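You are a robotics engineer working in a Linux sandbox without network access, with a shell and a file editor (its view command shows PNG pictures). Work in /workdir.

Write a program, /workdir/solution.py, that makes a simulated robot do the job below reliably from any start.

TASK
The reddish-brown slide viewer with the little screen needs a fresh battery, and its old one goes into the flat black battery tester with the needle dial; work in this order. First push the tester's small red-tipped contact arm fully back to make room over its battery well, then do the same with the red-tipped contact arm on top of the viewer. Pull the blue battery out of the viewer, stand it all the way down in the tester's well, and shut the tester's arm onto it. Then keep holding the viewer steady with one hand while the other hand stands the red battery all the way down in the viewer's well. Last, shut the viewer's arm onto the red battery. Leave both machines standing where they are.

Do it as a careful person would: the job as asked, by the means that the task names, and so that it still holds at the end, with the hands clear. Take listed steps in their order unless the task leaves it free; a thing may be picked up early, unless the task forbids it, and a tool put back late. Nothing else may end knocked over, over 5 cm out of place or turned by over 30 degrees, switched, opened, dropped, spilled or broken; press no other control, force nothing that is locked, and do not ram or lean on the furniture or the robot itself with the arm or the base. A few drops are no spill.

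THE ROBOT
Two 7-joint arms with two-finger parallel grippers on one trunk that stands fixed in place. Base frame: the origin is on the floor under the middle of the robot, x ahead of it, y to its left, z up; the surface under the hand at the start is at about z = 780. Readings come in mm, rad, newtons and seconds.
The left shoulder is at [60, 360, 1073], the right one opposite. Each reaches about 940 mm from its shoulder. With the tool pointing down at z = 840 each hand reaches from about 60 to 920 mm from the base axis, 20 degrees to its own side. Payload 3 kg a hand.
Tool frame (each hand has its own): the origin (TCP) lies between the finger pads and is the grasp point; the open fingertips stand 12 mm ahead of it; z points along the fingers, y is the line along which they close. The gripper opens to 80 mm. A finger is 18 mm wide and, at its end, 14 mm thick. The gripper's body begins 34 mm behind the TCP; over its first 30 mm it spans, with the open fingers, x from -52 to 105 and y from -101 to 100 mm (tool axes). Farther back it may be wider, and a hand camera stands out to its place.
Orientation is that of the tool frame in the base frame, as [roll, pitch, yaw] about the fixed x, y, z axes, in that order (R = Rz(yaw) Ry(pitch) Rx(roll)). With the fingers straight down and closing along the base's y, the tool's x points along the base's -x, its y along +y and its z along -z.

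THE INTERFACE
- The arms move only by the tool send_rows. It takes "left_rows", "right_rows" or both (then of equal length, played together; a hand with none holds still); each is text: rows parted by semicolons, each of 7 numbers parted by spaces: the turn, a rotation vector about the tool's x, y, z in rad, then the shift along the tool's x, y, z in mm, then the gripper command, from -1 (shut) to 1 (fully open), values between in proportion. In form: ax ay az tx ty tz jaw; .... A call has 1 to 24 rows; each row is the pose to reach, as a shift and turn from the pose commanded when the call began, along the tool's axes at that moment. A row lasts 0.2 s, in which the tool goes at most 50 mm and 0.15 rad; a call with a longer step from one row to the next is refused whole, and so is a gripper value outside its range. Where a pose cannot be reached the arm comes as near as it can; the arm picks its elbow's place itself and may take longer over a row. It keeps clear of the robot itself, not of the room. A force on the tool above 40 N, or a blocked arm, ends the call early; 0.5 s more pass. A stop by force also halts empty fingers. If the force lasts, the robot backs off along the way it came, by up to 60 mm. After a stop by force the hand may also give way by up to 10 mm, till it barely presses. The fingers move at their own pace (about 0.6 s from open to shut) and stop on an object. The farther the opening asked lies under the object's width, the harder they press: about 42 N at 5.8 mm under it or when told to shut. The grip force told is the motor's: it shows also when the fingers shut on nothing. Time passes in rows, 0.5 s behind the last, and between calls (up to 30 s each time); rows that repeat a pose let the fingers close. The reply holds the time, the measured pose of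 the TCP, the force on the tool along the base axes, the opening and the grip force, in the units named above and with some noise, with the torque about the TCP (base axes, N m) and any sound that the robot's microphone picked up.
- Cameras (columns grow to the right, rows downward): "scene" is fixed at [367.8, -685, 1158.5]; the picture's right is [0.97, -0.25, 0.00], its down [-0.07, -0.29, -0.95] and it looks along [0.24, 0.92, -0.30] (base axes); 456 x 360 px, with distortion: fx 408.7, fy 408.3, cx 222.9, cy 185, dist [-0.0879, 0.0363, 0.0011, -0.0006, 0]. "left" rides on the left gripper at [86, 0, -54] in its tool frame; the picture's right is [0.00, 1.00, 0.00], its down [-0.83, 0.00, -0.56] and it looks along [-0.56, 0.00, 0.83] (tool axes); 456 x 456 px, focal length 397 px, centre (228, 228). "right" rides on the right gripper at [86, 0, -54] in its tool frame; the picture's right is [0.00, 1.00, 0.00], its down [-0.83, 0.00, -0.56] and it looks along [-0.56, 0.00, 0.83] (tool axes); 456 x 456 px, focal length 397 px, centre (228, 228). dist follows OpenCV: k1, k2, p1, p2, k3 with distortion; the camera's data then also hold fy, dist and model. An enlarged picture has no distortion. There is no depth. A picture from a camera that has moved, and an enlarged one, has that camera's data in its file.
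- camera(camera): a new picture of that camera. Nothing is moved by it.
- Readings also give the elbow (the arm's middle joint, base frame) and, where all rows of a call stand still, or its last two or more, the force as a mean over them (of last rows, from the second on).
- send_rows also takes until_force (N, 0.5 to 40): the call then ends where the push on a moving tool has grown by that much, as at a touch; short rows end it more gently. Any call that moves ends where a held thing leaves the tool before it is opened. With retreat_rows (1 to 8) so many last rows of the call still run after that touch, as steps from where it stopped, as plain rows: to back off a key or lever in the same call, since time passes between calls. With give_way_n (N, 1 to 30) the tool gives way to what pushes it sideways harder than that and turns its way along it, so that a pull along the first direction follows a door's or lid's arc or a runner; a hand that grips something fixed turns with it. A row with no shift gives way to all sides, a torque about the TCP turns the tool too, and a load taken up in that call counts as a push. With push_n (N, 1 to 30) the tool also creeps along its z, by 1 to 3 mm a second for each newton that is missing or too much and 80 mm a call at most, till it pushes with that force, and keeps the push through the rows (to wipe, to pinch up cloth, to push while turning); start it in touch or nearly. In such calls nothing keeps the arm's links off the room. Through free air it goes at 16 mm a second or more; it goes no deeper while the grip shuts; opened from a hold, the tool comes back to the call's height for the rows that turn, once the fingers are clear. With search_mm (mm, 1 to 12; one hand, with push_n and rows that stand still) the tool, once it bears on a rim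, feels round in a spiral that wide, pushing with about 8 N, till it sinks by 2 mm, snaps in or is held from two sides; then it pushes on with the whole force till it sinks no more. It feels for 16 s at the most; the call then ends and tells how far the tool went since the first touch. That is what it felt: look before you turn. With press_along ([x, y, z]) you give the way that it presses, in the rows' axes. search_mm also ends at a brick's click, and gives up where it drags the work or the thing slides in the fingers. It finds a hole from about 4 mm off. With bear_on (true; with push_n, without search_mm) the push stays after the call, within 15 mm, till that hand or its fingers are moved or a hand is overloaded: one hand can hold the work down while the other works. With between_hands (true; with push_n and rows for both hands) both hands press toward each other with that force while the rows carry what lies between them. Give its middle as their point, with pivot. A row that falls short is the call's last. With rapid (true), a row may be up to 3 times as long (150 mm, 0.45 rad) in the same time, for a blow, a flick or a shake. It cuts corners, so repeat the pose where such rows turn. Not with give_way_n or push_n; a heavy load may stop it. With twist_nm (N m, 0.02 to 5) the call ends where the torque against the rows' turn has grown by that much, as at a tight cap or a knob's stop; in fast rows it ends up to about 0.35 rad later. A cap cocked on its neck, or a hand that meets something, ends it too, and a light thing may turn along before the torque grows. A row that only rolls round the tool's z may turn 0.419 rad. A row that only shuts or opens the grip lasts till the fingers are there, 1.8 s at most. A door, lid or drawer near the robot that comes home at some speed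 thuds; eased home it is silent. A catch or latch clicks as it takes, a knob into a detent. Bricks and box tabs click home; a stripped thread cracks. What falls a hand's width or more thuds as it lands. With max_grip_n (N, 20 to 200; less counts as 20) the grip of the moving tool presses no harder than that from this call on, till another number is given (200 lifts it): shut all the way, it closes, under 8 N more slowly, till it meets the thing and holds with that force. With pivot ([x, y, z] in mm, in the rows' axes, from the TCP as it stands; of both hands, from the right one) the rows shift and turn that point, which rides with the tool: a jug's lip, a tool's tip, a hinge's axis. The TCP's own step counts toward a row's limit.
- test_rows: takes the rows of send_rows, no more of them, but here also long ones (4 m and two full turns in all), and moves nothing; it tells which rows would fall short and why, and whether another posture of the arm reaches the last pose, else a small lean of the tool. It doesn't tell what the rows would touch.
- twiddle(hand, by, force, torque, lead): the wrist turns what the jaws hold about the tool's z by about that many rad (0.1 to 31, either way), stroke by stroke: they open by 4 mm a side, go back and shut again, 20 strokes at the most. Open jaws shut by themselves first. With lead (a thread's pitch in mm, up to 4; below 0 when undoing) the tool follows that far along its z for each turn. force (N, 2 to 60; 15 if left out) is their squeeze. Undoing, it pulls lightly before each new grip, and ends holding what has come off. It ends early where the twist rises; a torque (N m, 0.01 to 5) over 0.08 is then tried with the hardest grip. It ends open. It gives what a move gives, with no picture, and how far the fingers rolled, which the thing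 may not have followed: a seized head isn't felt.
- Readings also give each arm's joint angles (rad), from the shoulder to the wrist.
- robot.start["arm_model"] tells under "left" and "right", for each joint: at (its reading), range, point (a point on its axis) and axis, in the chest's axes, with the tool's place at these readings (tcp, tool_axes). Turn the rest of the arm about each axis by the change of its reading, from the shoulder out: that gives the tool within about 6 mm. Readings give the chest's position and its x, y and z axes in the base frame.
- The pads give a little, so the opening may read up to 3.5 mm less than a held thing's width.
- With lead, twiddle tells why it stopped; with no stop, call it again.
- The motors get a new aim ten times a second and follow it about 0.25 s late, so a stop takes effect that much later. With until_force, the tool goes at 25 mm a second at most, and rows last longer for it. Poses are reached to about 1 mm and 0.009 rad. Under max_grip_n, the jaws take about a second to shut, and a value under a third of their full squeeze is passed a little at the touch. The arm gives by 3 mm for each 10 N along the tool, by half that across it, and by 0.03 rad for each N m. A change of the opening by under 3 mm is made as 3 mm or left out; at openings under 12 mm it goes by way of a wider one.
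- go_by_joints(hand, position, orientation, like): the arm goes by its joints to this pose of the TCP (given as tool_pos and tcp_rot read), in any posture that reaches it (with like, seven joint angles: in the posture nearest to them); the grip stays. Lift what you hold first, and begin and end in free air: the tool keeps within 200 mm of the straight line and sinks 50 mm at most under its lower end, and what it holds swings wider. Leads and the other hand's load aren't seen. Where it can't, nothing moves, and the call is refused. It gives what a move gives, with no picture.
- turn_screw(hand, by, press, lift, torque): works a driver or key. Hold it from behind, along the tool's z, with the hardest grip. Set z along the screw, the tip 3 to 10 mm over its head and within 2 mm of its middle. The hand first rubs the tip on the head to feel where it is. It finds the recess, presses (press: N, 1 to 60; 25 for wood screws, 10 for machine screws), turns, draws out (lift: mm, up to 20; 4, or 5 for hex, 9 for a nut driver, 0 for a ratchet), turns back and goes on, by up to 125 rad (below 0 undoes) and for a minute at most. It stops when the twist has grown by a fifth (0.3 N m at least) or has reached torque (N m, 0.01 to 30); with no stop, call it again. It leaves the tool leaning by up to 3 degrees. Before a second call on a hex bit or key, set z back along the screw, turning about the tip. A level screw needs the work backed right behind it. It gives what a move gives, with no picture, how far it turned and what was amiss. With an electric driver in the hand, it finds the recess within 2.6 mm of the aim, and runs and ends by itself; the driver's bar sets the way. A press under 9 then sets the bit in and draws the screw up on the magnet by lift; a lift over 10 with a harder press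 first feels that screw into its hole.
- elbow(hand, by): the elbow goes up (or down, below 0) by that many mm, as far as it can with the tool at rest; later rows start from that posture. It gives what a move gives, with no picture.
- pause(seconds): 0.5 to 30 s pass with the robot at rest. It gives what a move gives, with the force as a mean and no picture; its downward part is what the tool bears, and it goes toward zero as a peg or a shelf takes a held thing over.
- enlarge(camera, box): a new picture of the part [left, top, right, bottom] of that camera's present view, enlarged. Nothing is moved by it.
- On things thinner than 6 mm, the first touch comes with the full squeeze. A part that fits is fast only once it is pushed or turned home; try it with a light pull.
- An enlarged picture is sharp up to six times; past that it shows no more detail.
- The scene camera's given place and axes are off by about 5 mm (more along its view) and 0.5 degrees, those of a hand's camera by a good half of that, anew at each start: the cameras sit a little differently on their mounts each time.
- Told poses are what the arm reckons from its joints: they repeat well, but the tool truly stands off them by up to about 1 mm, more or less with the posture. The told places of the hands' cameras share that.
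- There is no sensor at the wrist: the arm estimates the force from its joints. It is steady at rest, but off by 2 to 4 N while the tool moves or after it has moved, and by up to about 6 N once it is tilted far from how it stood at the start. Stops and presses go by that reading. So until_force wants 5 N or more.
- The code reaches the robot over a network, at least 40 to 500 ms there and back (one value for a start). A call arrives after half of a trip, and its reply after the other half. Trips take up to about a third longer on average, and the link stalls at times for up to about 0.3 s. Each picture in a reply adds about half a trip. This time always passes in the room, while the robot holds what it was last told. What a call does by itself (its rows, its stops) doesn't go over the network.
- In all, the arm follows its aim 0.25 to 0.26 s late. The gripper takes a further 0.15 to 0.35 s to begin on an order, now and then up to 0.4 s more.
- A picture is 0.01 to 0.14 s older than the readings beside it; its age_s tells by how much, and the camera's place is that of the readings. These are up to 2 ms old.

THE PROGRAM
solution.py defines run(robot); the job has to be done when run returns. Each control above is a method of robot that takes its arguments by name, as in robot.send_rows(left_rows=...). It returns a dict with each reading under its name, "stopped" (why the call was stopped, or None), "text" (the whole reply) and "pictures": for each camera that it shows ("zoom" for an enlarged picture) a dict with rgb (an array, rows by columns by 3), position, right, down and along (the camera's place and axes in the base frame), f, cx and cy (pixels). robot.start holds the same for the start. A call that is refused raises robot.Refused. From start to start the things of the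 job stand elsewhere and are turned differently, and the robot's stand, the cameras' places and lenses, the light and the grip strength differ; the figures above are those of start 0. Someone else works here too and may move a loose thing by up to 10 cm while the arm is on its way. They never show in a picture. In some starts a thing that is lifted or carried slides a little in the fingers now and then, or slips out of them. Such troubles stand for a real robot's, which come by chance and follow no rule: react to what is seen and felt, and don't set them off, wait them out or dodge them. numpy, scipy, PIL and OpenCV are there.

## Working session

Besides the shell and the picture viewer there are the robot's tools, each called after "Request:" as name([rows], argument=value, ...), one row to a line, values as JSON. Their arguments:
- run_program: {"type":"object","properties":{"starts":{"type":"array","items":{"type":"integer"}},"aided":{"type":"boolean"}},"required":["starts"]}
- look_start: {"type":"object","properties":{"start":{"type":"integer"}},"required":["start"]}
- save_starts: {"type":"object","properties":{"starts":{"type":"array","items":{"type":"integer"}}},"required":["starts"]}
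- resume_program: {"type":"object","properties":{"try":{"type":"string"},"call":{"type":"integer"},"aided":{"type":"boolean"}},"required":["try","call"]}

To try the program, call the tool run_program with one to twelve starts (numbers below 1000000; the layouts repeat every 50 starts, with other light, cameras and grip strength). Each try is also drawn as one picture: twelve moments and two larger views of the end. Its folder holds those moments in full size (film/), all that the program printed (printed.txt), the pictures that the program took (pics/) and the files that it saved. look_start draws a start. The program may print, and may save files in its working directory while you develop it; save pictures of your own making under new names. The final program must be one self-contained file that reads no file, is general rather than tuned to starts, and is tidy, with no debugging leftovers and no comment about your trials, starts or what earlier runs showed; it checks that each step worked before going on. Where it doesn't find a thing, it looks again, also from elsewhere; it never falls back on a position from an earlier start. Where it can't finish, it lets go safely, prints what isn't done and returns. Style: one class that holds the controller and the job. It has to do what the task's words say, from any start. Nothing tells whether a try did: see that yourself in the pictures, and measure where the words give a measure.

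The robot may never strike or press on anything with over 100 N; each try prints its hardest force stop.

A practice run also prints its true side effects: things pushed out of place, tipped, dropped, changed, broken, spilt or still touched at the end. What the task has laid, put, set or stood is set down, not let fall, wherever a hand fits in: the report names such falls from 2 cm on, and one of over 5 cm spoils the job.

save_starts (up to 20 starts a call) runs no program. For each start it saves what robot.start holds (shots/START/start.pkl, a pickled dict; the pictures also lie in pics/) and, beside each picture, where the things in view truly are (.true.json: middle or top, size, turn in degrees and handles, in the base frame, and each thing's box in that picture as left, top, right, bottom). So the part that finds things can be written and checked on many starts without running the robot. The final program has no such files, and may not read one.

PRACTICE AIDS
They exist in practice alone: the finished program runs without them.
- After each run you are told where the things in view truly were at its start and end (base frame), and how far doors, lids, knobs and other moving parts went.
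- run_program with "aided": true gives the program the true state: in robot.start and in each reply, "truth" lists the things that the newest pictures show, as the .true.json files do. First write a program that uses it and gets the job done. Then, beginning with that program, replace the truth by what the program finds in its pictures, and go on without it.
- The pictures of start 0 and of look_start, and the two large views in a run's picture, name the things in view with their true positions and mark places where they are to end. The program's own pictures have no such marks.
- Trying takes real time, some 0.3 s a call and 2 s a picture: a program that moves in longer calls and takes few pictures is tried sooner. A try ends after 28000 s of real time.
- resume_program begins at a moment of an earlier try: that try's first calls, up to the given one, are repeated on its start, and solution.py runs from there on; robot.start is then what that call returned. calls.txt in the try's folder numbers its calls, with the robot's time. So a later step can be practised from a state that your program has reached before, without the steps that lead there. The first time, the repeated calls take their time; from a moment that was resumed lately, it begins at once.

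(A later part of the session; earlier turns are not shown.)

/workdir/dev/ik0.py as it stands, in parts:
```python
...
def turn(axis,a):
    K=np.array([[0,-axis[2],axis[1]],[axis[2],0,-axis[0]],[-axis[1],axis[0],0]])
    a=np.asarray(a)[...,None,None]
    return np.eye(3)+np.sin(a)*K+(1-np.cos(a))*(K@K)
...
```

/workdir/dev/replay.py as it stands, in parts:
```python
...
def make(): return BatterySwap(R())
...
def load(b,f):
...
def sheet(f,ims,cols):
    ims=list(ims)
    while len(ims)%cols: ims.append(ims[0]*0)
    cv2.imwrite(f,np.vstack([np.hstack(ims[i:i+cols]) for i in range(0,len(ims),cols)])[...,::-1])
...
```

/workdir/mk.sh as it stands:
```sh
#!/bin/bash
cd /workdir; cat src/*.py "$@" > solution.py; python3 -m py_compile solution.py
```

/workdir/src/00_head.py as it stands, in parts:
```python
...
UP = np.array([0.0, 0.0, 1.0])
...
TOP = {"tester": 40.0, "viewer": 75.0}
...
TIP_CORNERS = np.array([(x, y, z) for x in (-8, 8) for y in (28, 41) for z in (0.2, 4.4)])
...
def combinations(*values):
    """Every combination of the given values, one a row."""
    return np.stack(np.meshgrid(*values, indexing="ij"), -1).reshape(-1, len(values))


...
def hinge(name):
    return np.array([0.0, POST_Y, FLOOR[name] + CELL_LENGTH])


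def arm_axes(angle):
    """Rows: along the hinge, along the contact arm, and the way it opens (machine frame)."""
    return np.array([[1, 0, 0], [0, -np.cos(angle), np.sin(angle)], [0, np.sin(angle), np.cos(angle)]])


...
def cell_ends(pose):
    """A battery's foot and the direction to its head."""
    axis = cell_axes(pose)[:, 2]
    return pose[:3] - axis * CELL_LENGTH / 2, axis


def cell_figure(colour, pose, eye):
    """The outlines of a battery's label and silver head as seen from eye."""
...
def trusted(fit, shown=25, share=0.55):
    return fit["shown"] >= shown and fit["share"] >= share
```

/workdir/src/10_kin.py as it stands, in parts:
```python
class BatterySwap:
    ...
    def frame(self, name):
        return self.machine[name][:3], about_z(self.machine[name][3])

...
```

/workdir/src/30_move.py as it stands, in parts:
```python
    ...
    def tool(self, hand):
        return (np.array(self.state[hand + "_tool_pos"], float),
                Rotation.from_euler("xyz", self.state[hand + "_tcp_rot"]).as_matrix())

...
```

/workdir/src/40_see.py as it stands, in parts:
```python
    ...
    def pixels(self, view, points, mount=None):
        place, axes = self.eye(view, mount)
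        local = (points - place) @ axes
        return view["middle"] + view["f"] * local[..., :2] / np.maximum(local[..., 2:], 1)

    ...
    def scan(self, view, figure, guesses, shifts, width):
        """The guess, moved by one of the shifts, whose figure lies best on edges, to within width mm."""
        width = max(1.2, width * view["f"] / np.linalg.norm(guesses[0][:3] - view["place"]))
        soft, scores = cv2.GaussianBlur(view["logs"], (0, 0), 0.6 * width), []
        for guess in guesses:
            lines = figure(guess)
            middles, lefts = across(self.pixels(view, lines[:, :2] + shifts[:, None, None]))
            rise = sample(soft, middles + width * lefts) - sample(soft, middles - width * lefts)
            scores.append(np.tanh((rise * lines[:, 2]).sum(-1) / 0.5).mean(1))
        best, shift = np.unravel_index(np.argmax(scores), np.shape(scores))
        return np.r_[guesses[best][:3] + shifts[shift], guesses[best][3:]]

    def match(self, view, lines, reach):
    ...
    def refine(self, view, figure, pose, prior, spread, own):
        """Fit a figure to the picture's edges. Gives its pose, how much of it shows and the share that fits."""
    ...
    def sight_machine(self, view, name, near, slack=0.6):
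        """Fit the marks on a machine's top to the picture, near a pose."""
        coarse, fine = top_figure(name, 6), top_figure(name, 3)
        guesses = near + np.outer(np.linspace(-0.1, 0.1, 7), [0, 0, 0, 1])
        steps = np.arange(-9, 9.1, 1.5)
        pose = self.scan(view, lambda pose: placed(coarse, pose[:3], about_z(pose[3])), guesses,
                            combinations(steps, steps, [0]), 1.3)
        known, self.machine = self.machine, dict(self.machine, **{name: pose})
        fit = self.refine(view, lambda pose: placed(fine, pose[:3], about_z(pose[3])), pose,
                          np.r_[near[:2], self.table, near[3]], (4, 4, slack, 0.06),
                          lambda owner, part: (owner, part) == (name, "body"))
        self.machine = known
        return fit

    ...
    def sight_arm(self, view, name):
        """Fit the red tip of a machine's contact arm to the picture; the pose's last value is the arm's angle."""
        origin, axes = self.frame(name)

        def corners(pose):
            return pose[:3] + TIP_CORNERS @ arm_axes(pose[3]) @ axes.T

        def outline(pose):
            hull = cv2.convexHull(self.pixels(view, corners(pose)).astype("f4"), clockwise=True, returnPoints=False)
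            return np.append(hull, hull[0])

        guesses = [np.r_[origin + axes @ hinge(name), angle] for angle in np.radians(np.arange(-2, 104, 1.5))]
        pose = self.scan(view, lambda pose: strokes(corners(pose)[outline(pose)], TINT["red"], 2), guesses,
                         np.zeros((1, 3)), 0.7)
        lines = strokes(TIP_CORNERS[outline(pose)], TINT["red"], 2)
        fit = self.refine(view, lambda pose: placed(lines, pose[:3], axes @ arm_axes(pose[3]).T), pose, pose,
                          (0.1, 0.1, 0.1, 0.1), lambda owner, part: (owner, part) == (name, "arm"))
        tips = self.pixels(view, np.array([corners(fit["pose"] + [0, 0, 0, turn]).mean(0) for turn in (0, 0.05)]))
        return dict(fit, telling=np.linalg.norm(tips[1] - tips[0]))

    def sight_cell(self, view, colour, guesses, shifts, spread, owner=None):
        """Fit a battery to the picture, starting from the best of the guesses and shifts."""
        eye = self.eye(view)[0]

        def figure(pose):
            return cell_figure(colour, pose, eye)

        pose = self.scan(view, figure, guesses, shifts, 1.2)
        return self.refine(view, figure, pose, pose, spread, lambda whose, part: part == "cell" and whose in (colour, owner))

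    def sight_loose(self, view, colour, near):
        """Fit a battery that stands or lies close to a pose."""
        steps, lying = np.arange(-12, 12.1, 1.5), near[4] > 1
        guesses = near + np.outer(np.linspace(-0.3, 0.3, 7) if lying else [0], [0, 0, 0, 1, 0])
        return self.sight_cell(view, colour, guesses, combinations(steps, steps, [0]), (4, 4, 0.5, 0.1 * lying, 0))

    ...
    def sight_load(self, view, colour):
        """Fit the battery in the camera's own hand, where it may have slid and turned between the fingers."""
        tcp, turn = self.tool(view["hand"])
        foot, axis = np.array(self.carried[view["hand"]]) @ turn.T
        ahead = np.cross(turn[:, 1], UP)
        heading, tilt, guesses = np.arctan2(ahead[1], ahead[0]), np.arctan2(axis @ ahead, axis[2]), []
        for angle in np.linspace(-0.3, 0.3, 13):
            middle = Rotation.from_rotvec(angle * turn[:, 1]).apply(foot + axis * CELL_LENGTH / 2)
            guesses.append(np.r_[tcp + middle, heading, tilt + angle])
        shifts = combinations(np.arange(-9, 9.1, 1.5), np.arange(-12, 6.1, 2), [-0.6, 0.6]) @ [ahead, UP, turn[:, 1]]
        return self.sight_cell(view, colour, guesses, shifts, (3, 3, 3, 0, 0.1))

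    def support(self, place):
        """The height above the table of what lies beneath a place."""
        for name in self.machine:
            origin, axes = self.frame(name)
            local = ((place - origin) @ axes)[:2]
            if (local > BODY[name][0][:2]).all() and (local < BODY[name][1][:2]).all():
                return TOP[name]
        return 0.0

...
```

View /tmp/a.png

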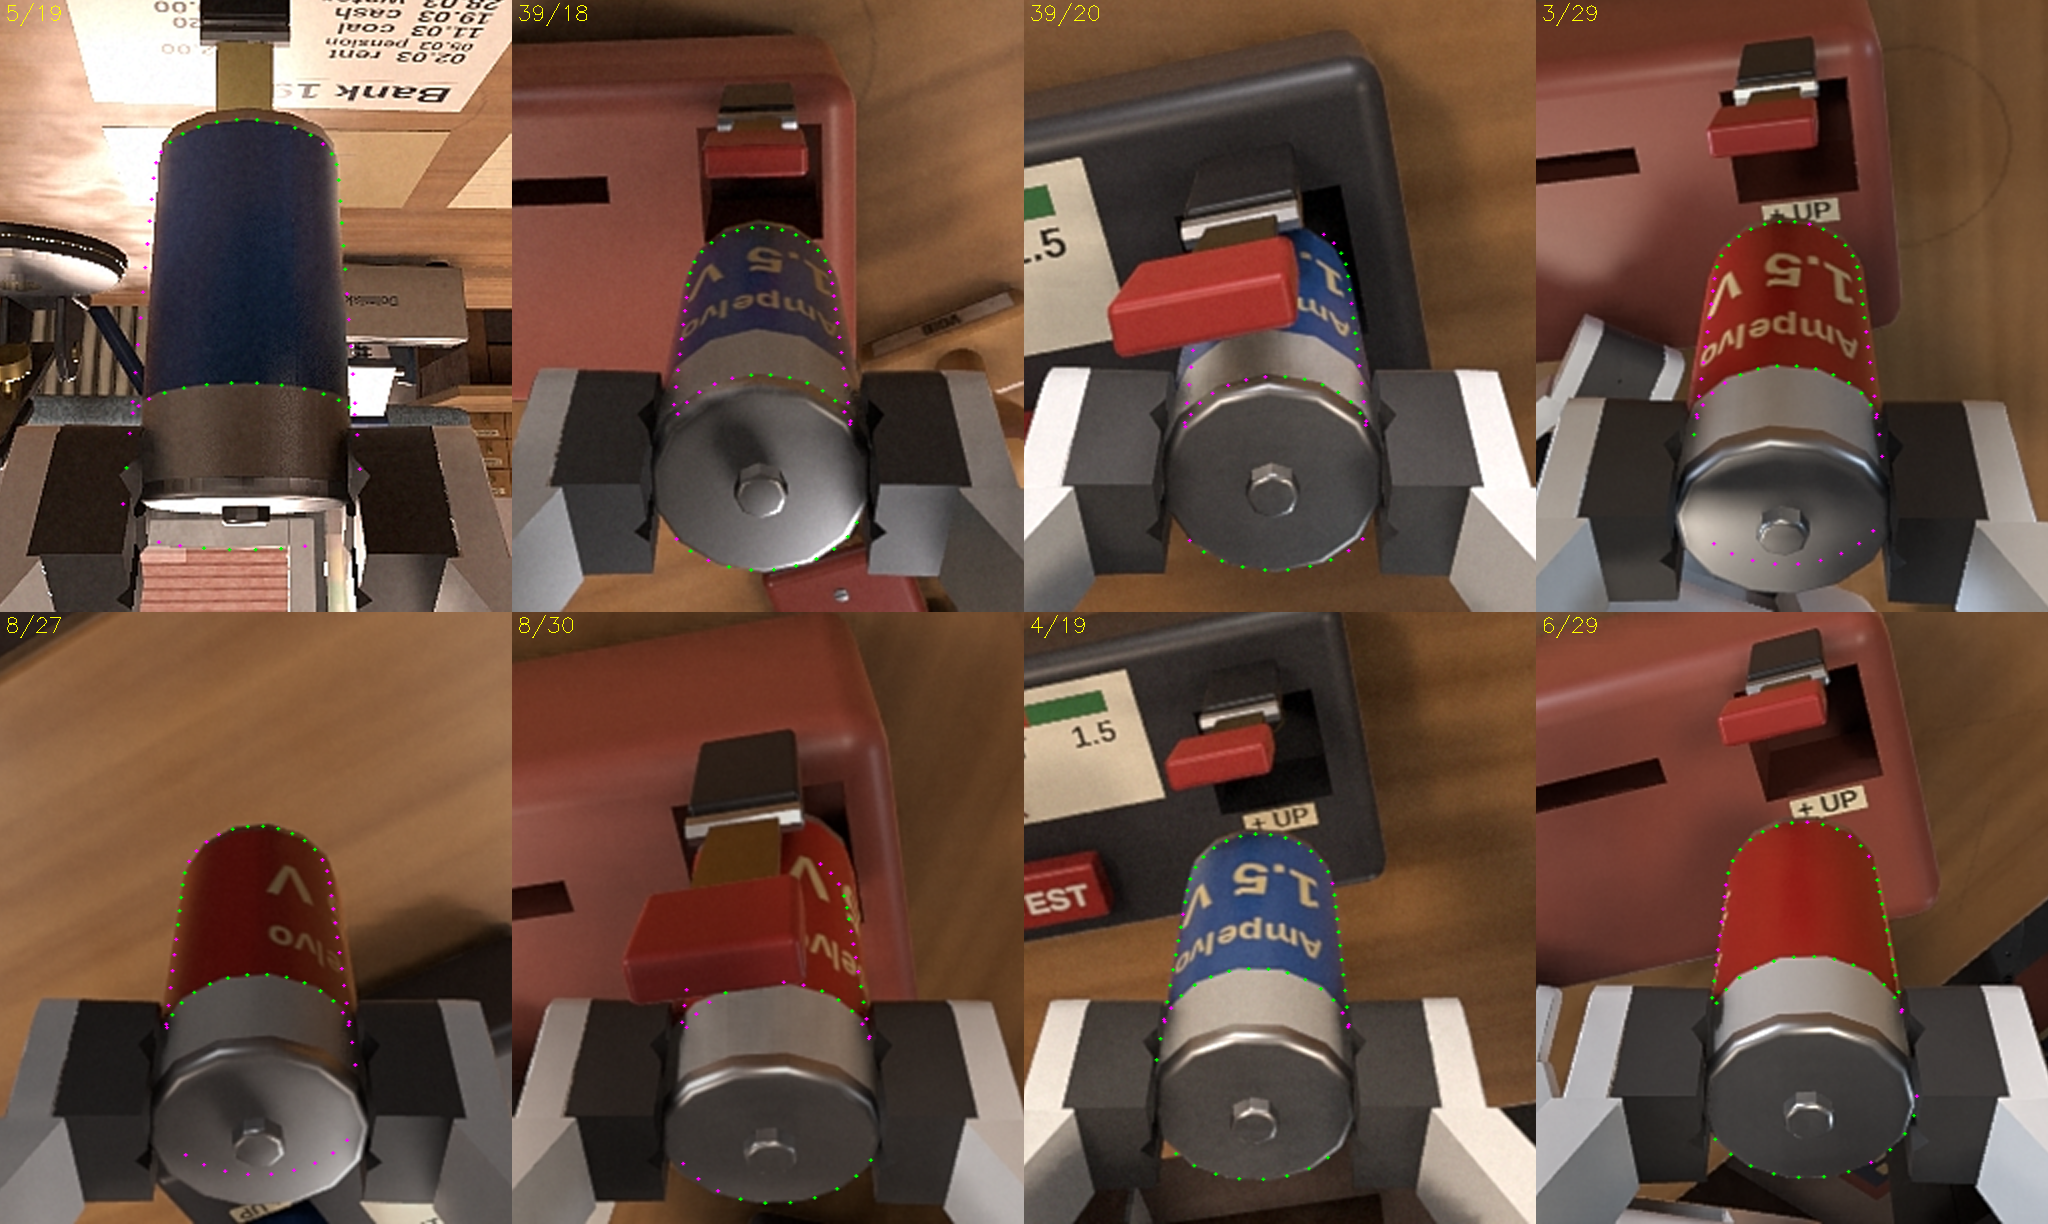

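```bash
cd /workdir; python3 - <<'E'
p='src/40_see.py';s=open(p).read()
s=s.replace('''        """The guess, moved by one of the shifts, whose figure lies best on edges, to within width mm."""''',
'''        """The guesses, each shifted so that its figure lies best on edges, to within width mm; the best come first."""''')
s=s.replace('''        best, shift = np.unravel_index(np.argmax(scores), np.shape(scores))
        return np.r_[guesses[best][:3] + shifts[shift], guesses[best][3:]]
''','''        return [np.r_[guesses[i][:3] + shifts[scores[i].argmax()], guesses[i][3:]] for i in np.argsort(-np.max(scores, 1))]
''')
s=s.replace('''                            combinations(steps, steps, [0]), 1.3)''','''                         combinations(steps, steps, [0]), 1.3)[0]''')
s=s.replace('''np.zeros((1, 3)), 0.7)''','''np.zeros((1, 3)), 0.7)[0]''')
old=s[s.index("    def sight_cell("):s.index("    def sight_loose(")]
new='''    def sight_cell(self, view, colour, guesses, shifts, spread, owner=None, tries=1):
        """Fit a battery to the picture, starting from the likeliest of the guesses and shifts."""
        eye = self.eye(view)[0]

        def figure(pose):
            return cell_figure(colour, pose, eye)

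        def own(whose, part):
            return part == "cell" and whose in (colour, owner)

        fits = [self.refine(view, figure, pose, pose, spread, own) for pose in self.scan(view, figure, guesses, shifts, 1.2)[:tries]]
        return max(fits, key=lambda fit: fit["share"])

'''
s=s.replace(old,new)
old=s[s.index("        shifts = combinations(np.arange(-9, 9.1, 1.5), np.arange(-12"):s.index("    def support(")]
new='''        steps, axes, spread = np.arange(-2, 2.1, 1), [ahead, UP, turn[:, 1]], (3, 3, 3, 0, 0.1)
        kept = self.sight_cell(view, colour, guesses[6:7], combinations(steps, steps, steps) @ axes, spread)
        shifts = combinations(np.arange(-9, 9.1, 1.2), np.arange(-12, 6.1, 1.5), steps[1:-1]) @ axes
        slid = self.sight_cell(view, colour, guesses, shifts, spread, tries=7)
        return slid if slid["share"] > kept["share"] + 0.08 else kept

'''
s=s.replace(old,new)
open(p,'w').write(s)
E
./mk.sh; cd dev; cat > t_load2.py <<'E'
from replay import *
M=pickle.load(open('mounts.pkl','rb'))
for run in sorted(glob.glob('/workdir/runs/011_*'))[int(sys.argv[1])::2]:
    for f in sorted(glob.glob(run+'/*.pkl')):
        b=make();b.mount=M[run];d,v=load(b,f);hand=d['hand'];n=int(f.split('/')[-1][:2]);col='red' if n>22 else 'blue'
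        if not(d['carried'] and d['state'][hand+'_gripper_width']>20 and d['tag'] in('lifted','before','rim')): continue
        b.carried[hand]=d['carried'];tcp,T=b.tool(hand);B=min([t for t in d['truth'] if t['name']=='battery'],key=lambda t:np.linalg.norm(t['centre']-tcp))
        t=time.time();fit=b.sight_load(v,col);t=time.time()-t;ah=np.cross(T[:,1],UP);A=np.array([ah,T[:,1],UP]);e=fit['pose'][:3]-B['centre']
        foot=cell_ends(fit['pose'])[0]-tcp-T@d['carried'][0]
        print(f[23:-4].ljust(30),'%.0f %.2f'%(fit['shown'],fit['share']),'err %5.1f %5.1f %5.1f'%tuple(A@e),'tilt %5.1f (%d)'%(np.degrees(fit['pose'][4]),B['tilt']),'foot-nom %5.1f %5.1f %5.1f'%tuple(A@foot),'%.1fs'%t)
E
export OMP_NUM_THREADS=1; python3 t_load2.py 0 > /tmp/r0 & python3 t_load2.py 1 > /tmp/r1; wait; cat /tmp/r0 /tmp/r1
```

```text
0/18_right_None_lifted         57 0.90 err  -2.2  -1.0   0.6 tilt  -0.5 (0) foot-nom  -2.2  -1.0   0.2 0.3s
0/19_right_tester_before       58 0.88 err  -1.9  -1.4   0.7 tilt  -0.9 (0) foot-nom  -1.8  -0.9  -0.1 0.3s
0/20_right_tester_rim          24 0.89 err  -2.1  -1.2  -0.0 tilt  -0.6 (0) foot-nom  -1.7  -1.0   0.1 0.3s
3/18_right_None_lifted         57 0.77 err  -2.8  -2.1   2.0 tilt  -1.0 (0) foot-nom  -2.5  -1.8   2.2 0.3s
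3/19_right_tester_before       56 0.93 err  -2.0  -0.9   0.6 tilt  -0.2 (0) foot-nom  -1.8  -1.3   1.0 0.3s
3/20_right_tester_rim          23 0.82 err  -2.3  -1.5   0.5 tilt   0.3 (0) foot-nom  -2.1  -1.3   0.1 0.3s
3/27_right_None_lifted         62 0.81 err  -2.3  -2.0   1.0 tilt  -0.3 (0) foot-nom  -1.4  -1.8   0.6 0.3s
3/29_right_viewer_before       60 0.69 err  -1.1  -1.8  -0.4 tilt  -0.0 (0) foot-nom  -0.3  -1.7  -0.4 0.4s
3/30_right_viewer_rim          36 0.68 err  -1.1  -1.6   0.9 tilt   0.0 (0) foot-nom  -1.4  -1.8   0.4 0.4s
4/18_left_None_lifted          57 0.72 err  -1.4  -0.7  -0.8 tilt  -0.7 (0) foot-nom  -0.4  -0.4  -1.3 0.4s
4/19_left_tester_before        59 0.84 err  -2.2   0.3  -0.9 tilt  -0.5 (0) foot-nom  -1.8   1.1  -1.3 0.4s
4/20_left_tester_rim           33 0.62 err  -1.5   0.4  -0.7 tilt  -0.6 (0) foot-nom  -2.1   0.5  -1.3 0.4s
4/27_left_None_lifted          57 0.84 err  -0.3  -0.4  -0.4 tilt  -0.3 (0) foot-nom  -0.6  -0.6  -0.8 0.4s
4/29_left_viewer_before        57 0.63 err  -1.2  -0.7  -0.8 tilt   0.0 (0) foot-nom  -1.5  -0.4  -0.9 0.4s
4/30_left_viewer_rim           31 0.66 err  -0.4  -0.6  -0.9 tilt  -1.4 (0) foot-nom   0.4  -0.8  -1.5 0.4s
6/18_right_None_lifted         57 0.82 err  -2.1   0.5   0.2 tilt  -0.3 (0) foot-nom  -1.9  -0.1   0.5 0.4s
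6/19_right_tester_before       58 0.84 err  -1.7   0.4   0.3 tilt  -0.6 (0) foot-nom  -1.7  -0.2   0.5 0.4s
6/20_right_tester_rim          28 0.73 err  -2.3   0.3   0.3 tilt  -0.4 (0) foot-nom  -1.9  -0.4   0.7 0.4s
6/27_right_None_lifted         58 0.86 err  -1.6   0.2   0.2 tilt  -0.5 (0) foot-nom  -1.0  -0.1   0.1 0.4s
6/29_right_viewer_before       56 0.76 err  -1.0  -0.1   0.9 tilt  -0.5 (0) foot-nom  -0.5  -0.3   0.5 0.4s
6/30_right_viewer_rim          40 0.79 err  -1.9   0.1   0.7 tilt  -0.2 (0) foot-nom  -1.2  -0.5   0.3 0.4s
62/18_right_None_lifted        60 0.60 err  -1.4  -0.3  -0.3 tilt   0.0 (0) foot-nom  -2.0  -0.2  -0.3 0.4s
62/19_right_tester_before      60 0.54 err  -0.9  -1.1   0.5 tilt  -0.9 (0) foot-nom  -0.8  -0.8  -0.2 0.4s
62/20_right_tester_rim         47 0.68 err  -0.3  -1.0   0.3 tilt  -2.3 (0) foot-nom   0.4  -0.9  -0.8 0.4s
62/27_right_None_lifted        62 0.70 err  -1.6  -0.7  -1.1 tilt  -0.2 (0) foot-nom  -1.7  -0.6  -0.3 0.4s
62/29_right_viewer_before      63 0.75 err  -2.7  -1.0  -0.4 tilt   1.0 (0) foot-nom  -2.8  -1.4  -0.4 0.4s
62/30_right_viewer_rim         61 0.62 err  -1.7  -0.6   0.4 tilt  -0.2 (0) foot-nom  -1.8  -0.9   0.5 0.4s
8/18_right_None_lifted         57 0.87 err  -1.1  -1.4   1.0 tilt  -0.2 (0) foot-nom  -2.1  -1.3   0.4 0.4s
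8/19_right_tester_before       58 0.83 err  -2.1  -1.3   0.7 tilt  -0.4 (0) foot-nom  -2.0  -1.3   0.3 0.4s
8/20_right_tester_rim          28 0.61 err  -1.2  -1.3  -0.1 tilt  -0.3 (0) foot-nom  -1.6  -1.1  -0.5 0.4s
8/27_right_None_lifted         55 0.69 err  -1.4  -1.6  -0.1 tilt   0.1 (0) foot-nom  -1.5  -1.2   0.4 0.4s
8/29_right_viewer_before       58 0.55 err  -0.7  -1.5  -0.1 tilt   6.0 (6) foot-nom  -4.7  -0.6   1.7 0.4s
8/30_right_viewer_rim          37 0.78 err  -1.3  -1.8   0.3 tilt   6.2 (6) foot-nom  -5.1  -1.4   1.2 0.4s
22/18_right_None_lifted        59 0.55 err  -0.7  -0.1   0.8 tilt   0.3 (0) foot-nom  -1.0  -0.5  -0.5 0.3s
22/19_right_tester_before      57 0.58 err  -0.3  -1.3   0.6 tilt  -0.1 (0) foot-nom   0.3  -0.9  -0.5 0.3s
22/20_right_tester_rim         49 0.51 err  -1.0  -0.9  -0.3 tilt   2.9 (0) foot-nom  -2.1  -0.7  -0.8 0.3s
22/27_right_None_lifted        58 0.54 err  -0.8  -0.4  -1.0 tilt   0.4 (0) foot-nom  -1.0  -0.4  -0.5 0.3s
22/29_right_viewer_before      60 0.48 err  -0.0  -0.7   0.2 tilt   0.0 (1) foot-nom  -1.2  -0.8  -1.4 0.3s
22/30_right_viewer_rim         44 0.61 err  -1.8  -0.4   0.0 tilt   5.5 (0) foot-nom  -5.0  -0.8  -0.4 0.3s
39/18_right_None_lifted        58 0.66 err  -1.1  -0.4   0.0 tilt  -0.9 (0) foot-nom  -0.1  -0.7  -0.3 0.4s
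39/19_right_tester_before      58 0.72 err  -1.7  -1.1   0.5 tilt  -0.8 (0) foot-nom  -0.2  -1.2  -0.0 0.4s
39/20_right_tester_rim         42 0.51 err  -1.8  -1.2   0.3 tilt  -0.6 (0) foot-nom  -0.9  -0.6  -0.4 0.4s
39/27_right_None_lifted        56 0.79 err  -0.7  -0.7   0.0 tilt   0.0 (0) foot-nom  -0.9  -0.5   0.9 0.4s
39/29_right_viewer_before      58 0.67 err  -1.0  -0.4   0.5 tilt  -0.4 (0) foot-nom  -0.8  -0.8   0.2 0.4s
39/30_right_viewer_rim         37 0.66 err  -0.0  -1.0  -0.3 tilt  -5.3 (0) foot-nom   2.8  -0.4   0.3 0.4s
5/18_left_None_lifted          57 0.77 err  -3.0   1.4   0.6 tilt  -2.6 (0) foot-nom  -1.4   1.2   0.1 0.4s
5/19_left_tester_before        63 0.72 err  -0.5   0.5  -0.2 tilt  -7.2 (6) foot-nom   6.5   1.1  -6.9 0.4s
5/20_left_tester_rim           58 0.55 err  -0.6   0.4  -0.2 tilt -25.9 (25) foot-nom  20.5   0.4  -2.2 0.4s
5/27_left_None_lifted          56 0.87 err  -1.2   0.1  -0.6 tilt   0.9 (0) foot-nom  -1.5   0.4  -0.9 0.4s
5/29_left_viewer_before        55 0.76 err  -1.2   1.1  -0.6 tilt  -0.1 (0) foot-nom  -0.7   1.2  -0.4 0.4s
5/30_left_viewer_rim           56 0.76 err  -0.6   1.0  -0.4 tilt   0.7 (0) foot-nom  -0.5   1.2  -1.0 0.4s
61/18_right_None_lifted        58 0.85 err  -1.4  -0.4  -0.2 tilt   0.2 (0) foot-nom  -0.1   0.5  -0.2 0.4s
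61/19_right_tester_before      56 0.86 err  -0.5  -0.3   0.5 tilt  -0.5 (0) foot-nom   0.9   0.2  -0.2 0.4s
61/20_right_tester_rim         30 0.56 err  -0.7   0.2  -0.3 tilt  -0.8 (0) foot-nom   1.2   0.1  -0.0 0.4s
61/27_right_None_lifted        55 0.91 err  -1.0   0.1   0.2 tilt  -0.0 (0) foot-nom  -0.5   0.1   0.4 0.4s
61/29_right_viewer_before      58 0.76 err  -0.7   0.3  -0.6 tilt   0.4 (0) foot-nom  -0.5   0.1  -0.6 0.4s
61/30_right_viewer_rim         34 0.69 err  -0.2   0.2   0.5 tilt  -1.8 (0) foot-nom   0.1   0.3   0.3 0.3s
7/18_right_None_lifted         54 0.82 err  -1.3  -0.3   0.8 tilt   0.1 (0) foot-nom  -1.4  -0.9   0.6 0.4s
7/19_right_tester_before       56 0.66 err  -0.7  -1.6   0.6 tilt  -0.6 (0) foot-nom  -1.6   0.3   0.1 0.4s
7/20_right_tester_rim          46 0.52 err  -0.1  -2.1  -0.4 tilt  -1.0 (0) foot-nom  -0.5  -0.7  -1.1 0.4s
7/27_right_None_lifted         51 0.91 err  -1.3  -2.2   0.5 tilt  -0.2 (0) foot-nom  -1.0  -0.7   1.2 0.4s
7/29_right_viewer_before       52 0.72 err   0.5  -0.6  -0.4 tilt  -0.2 (0) foot-nom  -0.5  -0.6  -0.3 0.4s
7/30_right_viewer_rim          29 0.77 err  -0.4  -1.1   0.5 tilt   0.0 (0) foot-nom  -0.8  -0.9   0.8 0.4s
9/18_left_None_lifted          58 0.65 err   1.2  -0.3  -1.4 tilt  -0.6 (0) foot-nom   1.0  -0.4  -1.9 0.4s
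9/19_left_tester_before        57 0.74 err  -2.0   0.4  -1.3 tilt  -0.1 (0) foot-nom  -0.9   0.3  -0.8 0.4s
9/20_left_tester_rim           30 0.65 err  -1.2   0.7  -0.8 tilt  -0.7 (0) foot-nom  -0.1   0.7  -0.9 0.4s
9/27_left_None_lifted          57 0.81 err   0.4  -0.8  -0.9 tilt   0.2 (0) foot-nom  -0.3  -1.1  -1.7 0.4s
9/29_left_viewer_before        58 0.75 err   0.1  -0.2  -1.3 tilt  -0.1 (0) foot-nom   0.2  -0.9  -2.1 0.4s
9/30_left_viewer_rim           36 0.59 err   0.7  -0.7  -1.4 tilt  -0.7 (0) foot-nom   0.9  -1.2  -1.6 0.4s
```

```bash
cd /workdir; grep -h "after" runs/00*/log.txt runs/010*/log.txt runs/00*/printed.txt 2>/dev/null | grep -o "{[^}]*}" | sort | uniq -c | sort -k1 -n | head -40; grep -il "arm" runs/003*/* runs/004*/* 2>/dev/null| head; cd dev; cat > t_arm.py <<'E'
from replay import *
M=pickle.load(open('mounts.pkl','rb'));ims=[]
for run in sorted(glob.glob('/workdir/runs/011_*')):
  for f in sorted(glob.glob(run+'/[23]4*after.pkl')):
    b=make();b.mount=M[run];d,v=load(b,f);name=d['name'];p=b.machine[name]
    m=b.sight_machine(v,name,p);way=b.eye(v)[0]-p[:3]-TOP[name]*UP
    if trusted(m,20): b.machine[name]=m['pose']
    fit=b.sight_arm(v,name);o,A=b.frame(name)
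    print(f[23:-4].ljust(28),'M %.0f %.2f'%(m['shown'],m['share']),(way@A).round(),'A %.0f %.2f %.1f tell %.1f'%(fit['shown'],fit['share'],np.degrees(fit['pose'][3]-b.angle[name]),fit['telling']))
    C=o+A@hinge(name)+TIP_CORNERS@arm_axes(b.angle[name])@A.T;P=b.pixels(v,C);c=P.mean(0)
    s=4;im=cv2.warpAffine(v['rgb'].astype('u1'),np.array([[s,0,200-s*c[0]],[0,s,200-s*c[1]]]),(400,400),flags=cv2.INTER_CUBIC)
    for q in (P-c)*s+200: cv2.circle(im,tuple(int(round(x)) for x in q),2,(0,255,0),-1)
    cv2.putText(im,f[23:-10],(5,20),0,.6,(255,255,0));ims.append(im)
sheet('/tmp/a.png',ims[:15],5)
E
python3 t_arm.py
```

```text
      1 {'tester': 1.4, 'viewer': 100.0}
      1 {'tester': 1.6, 'viewer': 1.4}
      1 {'tester': 100.0, 'viewer': 1.8}
      1 {'tester': 100.0, 'viewer': 100.0}
runs/003_start0/film.png
runs/003_start0/printed.txt
runs/003_start0/t0.pkl
runs/003_start0/t0z.pkl
runs/003_start0/t1.pkl
runs/003_start0/t1z.pkl
runs/003_start0/t2.pkl
runs/003_start0/t2z.pkl
runs/004_start16/f.pkl
runs/004_start16/film.png
0/24_right_tester_after      M 120 0.96 [-43.  54. 181.] A 34 0.91 -3.9 tell 1.7
22/24_right_tester_after     M 119 0.93 [-12.  26. 195.] A 32 0.75 -4.5 tell 0.9
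22/34_left_viewer_after      M 23 0.99 [-16.  19. 191.] A 32 0.91 -1.0 tell 0.5
3/24_right_tester_after      M 114 0.96 [-39.  48. 185.] A 33 0.97 -3.3 tell 1.5
3/34_right_viewer_after      M 68 0.93 [-56. -16. 186.] A 32 0.66 -1.7 tell 1.3
39/24_right_tester_after     M 122 0.96 [-23.  24. 196.] A 32 0.75 -5.7 tell 0.9
39/34_left_viewer_after      M 50 0.88 [105.  55.  90.] A 36 0.70 0.2 tell 4.3
4/24_right_tester_after      M 113 0.93 [-28.  27. 198.] A 32 0.84 -5.1 tell 1.0
4/34_left_viewer_after       M 70 0.89 [-69.  -8. 185.] A 33 0.87 -1.1 tell 1.5
5/24_right_tester_after      M 115 0.90 [-24.  35. 198.] A 33 0.97 -4.7 tell 1.1
5/34_left_viewer_after       M 44 0.77 [111.  -6. 100.] A 36 0.88 -0.5 tell 4.4
6/24_right_tester_after      M 108 0.93 [-16.  15. 204.] A 32 0.83 -2.6 tell 0.5
6/34_right_viewer_after      M 63 0.89 [ 71.  22. 176.] A 34 0.58 0.2 tell 1.7
61/24_right_tester_after     M 124 0.95 [ 99. -28. 145.] A 36 0.67 -0.5 tell 3.0
61/34_left_viewer_after      M 50 0.98 [-44.  20. 195.] A 32 0.76 -2.3 tell 1.0
62/24_right_tester_after     M 114 0.95 [-24.  25. 190.] A 33 0.87 -6.6 tell 1.1
62/34_right_viewer_after     M 63 0.89 [-30.  -4. 190.] A 31 0.45 -0.4 tell 0.7
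7/24_right_tester_after      M 75 0.85 [ -4.  10. 201.] A 30 0.60 5.5 tell 0.3
7/34_right_viewer_after      M 59 0.92 [-31.  48. 178.] A 33 0.74 0.8 tell 1.3
8/24_right_tester_after      M 120 0.91 [-19.  30. 196.] A 32 0.88 -3.7 tell 0.9
8/34_right_viewer_after      M 69 0.95 [-56.   2. 185.] A 33 0.59 -2.1 tell 1.3
9/24_right_tester_after      M 127 0.87 [ 87. -54. 136.] A 36 0.47 -1.0 tell 3.4
9/34_left_viewer_after       M 59 0.92 [-31.  50. 180.] A 33 0.88 -1.2 tell 1.3
```

View /tmp/a.png

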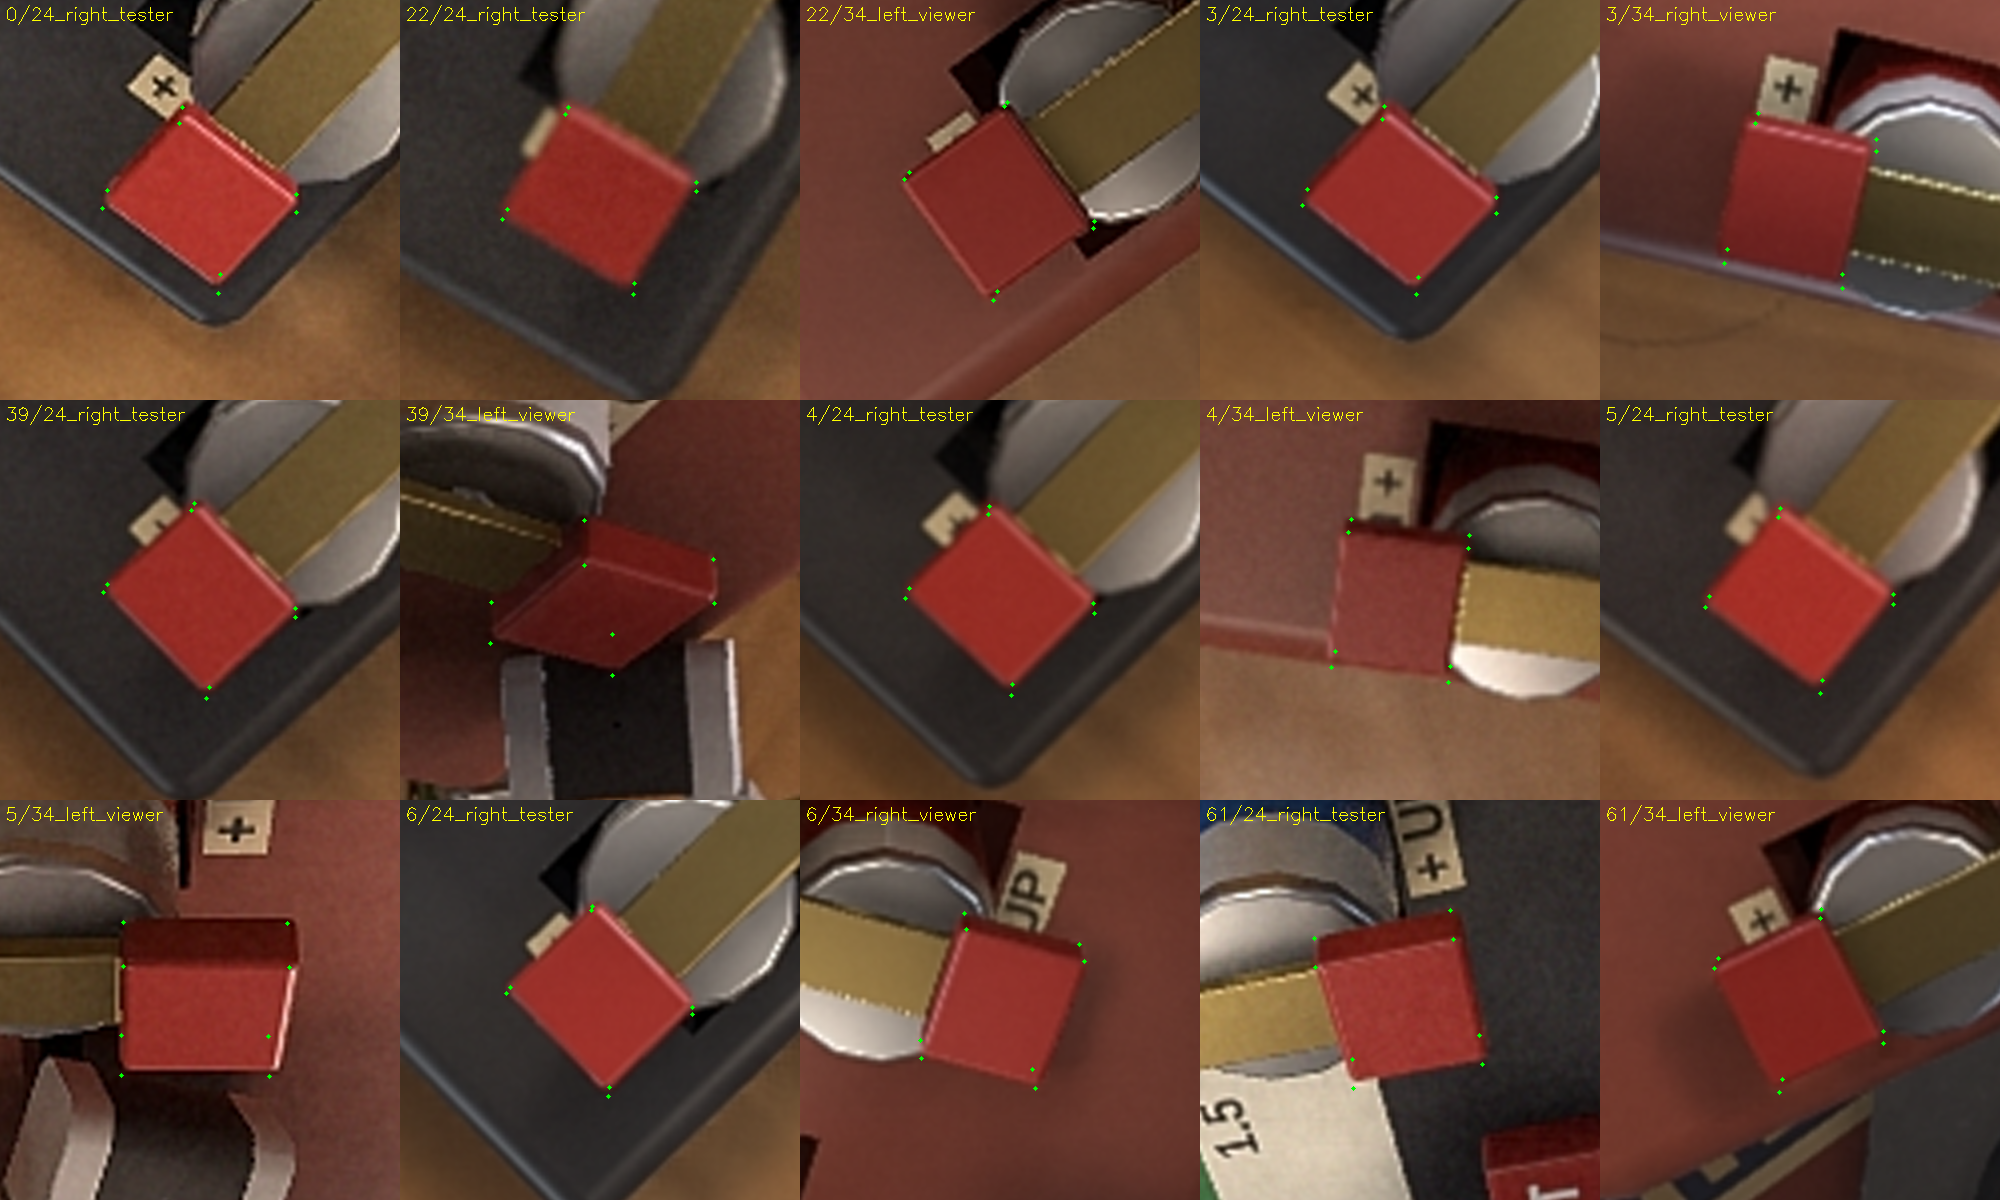

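```bash
cd /workdir; grep -h -i "contact arm" runs/003*/printed.txt | head -3 | cut -c1-600; for r in runs/00[3-9]* ; do echo $r; grep -h -i -E "shut|angle|after" $r/printed.txt $r/log.txt 2>/dev/null | tail -4 | cut -c1-200; done 2>/dev/null | head -60
```

```text
<class 'list'> [{'name': 'tester contact arm', 'centre': [627.0, 90.0, 846.0], 'handles': [[618.0, 90.0, 847.0]], 'moves': 'turns', 'axis': [0.0, 1.0, 0.0], 'pivot': [655.0, 90.0, 845.0], 'now': -0.0, 'shut_open': [0.0, 100.0]}, {'name': 'viewer contact arm', 'centre': [630.0, -75.0, 877.0], 'handles': [[622.0, -72.0, 878.0]], 'moves': 'turns', 'axis': [0.36, 0.93, 0.0], 'pivot': [656.0, -85.0, 875.0], 'now': 1.8, 'shut_open': [0.0, 100.0]}, {'name': 'battery', 'centre': [637.0, -78.0, 850.0], 'size': [26.0, 26.0, 50.0], 'yaw': 69.0, 'tilt': 0, 'foot_top_z': [825.0, 875.0]}, {'name': 'tester w
runs/003_start0
left_joint angles: [0.518, 0.225, -0.04, 2.293, -0.429, 0.354, 0.866]
right_joint angles: [0.017, -0.504, -0.108, 2.496, -0.056, 1.147, -0.054]
left_joint angles: [-0.209, 0.977, 0.401, 1.246, 0.501, 1.628, -0.321]
right_joint angles: [0.017, -0.504, -0.108, 2.498, -0.056, 1.147, -0.052]
runs/004_start16
runs/005_start6
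runs/006_start15
left_joint angles: [-0.124, 0.115, 0.614, 2.145, -0.079, 0.899, -1.026]
right_joint angles: [-0.391, 0.541, 1.157, 1.899, -0.557, 1.075, -0.579]
left_joint angles: [-0.117, 0.12, 0.616, 2.136, -0.093, 0.906, -1.011]
right_joint angles: [-0.19, -0.342, 0.091, 2.356, 0.033, 1.127, -0.115]
runs/007_start0
stopped stopped in row 3 (right hand): the force on the tool passed its limit at 71 N (the readings are from after the stop); the commanded pose is now the measured one
stopped stopped in row 5 (right hand): the force on the tool passed its limit at 44 N (the readings are from after the stop); the commanded pose is now the measured one
5 f [-0.6  1.3 -2.1] tan 2.0 err [ 2.9  5.1 17.6] L [-0.9, 0.1, -0.2] stopped in row 3 (right hand): the force on the tool passed its limit at 45 N (the readings are from after the stop); the commande
10 f [ 0.9 -1.3 -2.1] tan 2.3 err [ 3.4  5.1 15.1] L [-2.3, 1.8, 5.7] stopped in row 3 (right hand): the force on the tool passed its limit at 41 N (the readings are from after the stop); the commande
runs/007_start20
runs/007_start23
runs/007_start25
runs/008_start20
left_joint angles: [-0.084, -0.649, -0.152, 2.599, -0.099, 1.187, -0.168]
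right_joint angles: [0.335, 0.243, -0.044, 2.304, -0.12, 0.407, -2.742]
runs/009_start20
 22.6 after tester {'tester': 100.0, 'viewer': 1.8} [([785.0, -36.0, 850.0], 0), ([417.0, 13.0, 805.0], 0)]
 46.9 after viewer {'tester': 100.0, 'viewer': 100.0} [([785.0, -36.0, 850.0], 0), ([417.0, 13.0, 805.0], 0)]
118.5 after tester {'tester': 1.4, 'viewer': 100.0} [([587.0, 139.0, 820.0], 0), ([417.0, 13.0, 805.0], 0)]
188.2 after viewer {'tester': 1.6, 'viewer': 1.4} [([587.0, 139.0, 820.0], 0), ([787.0, -36.0, 850.0], 0)]
```

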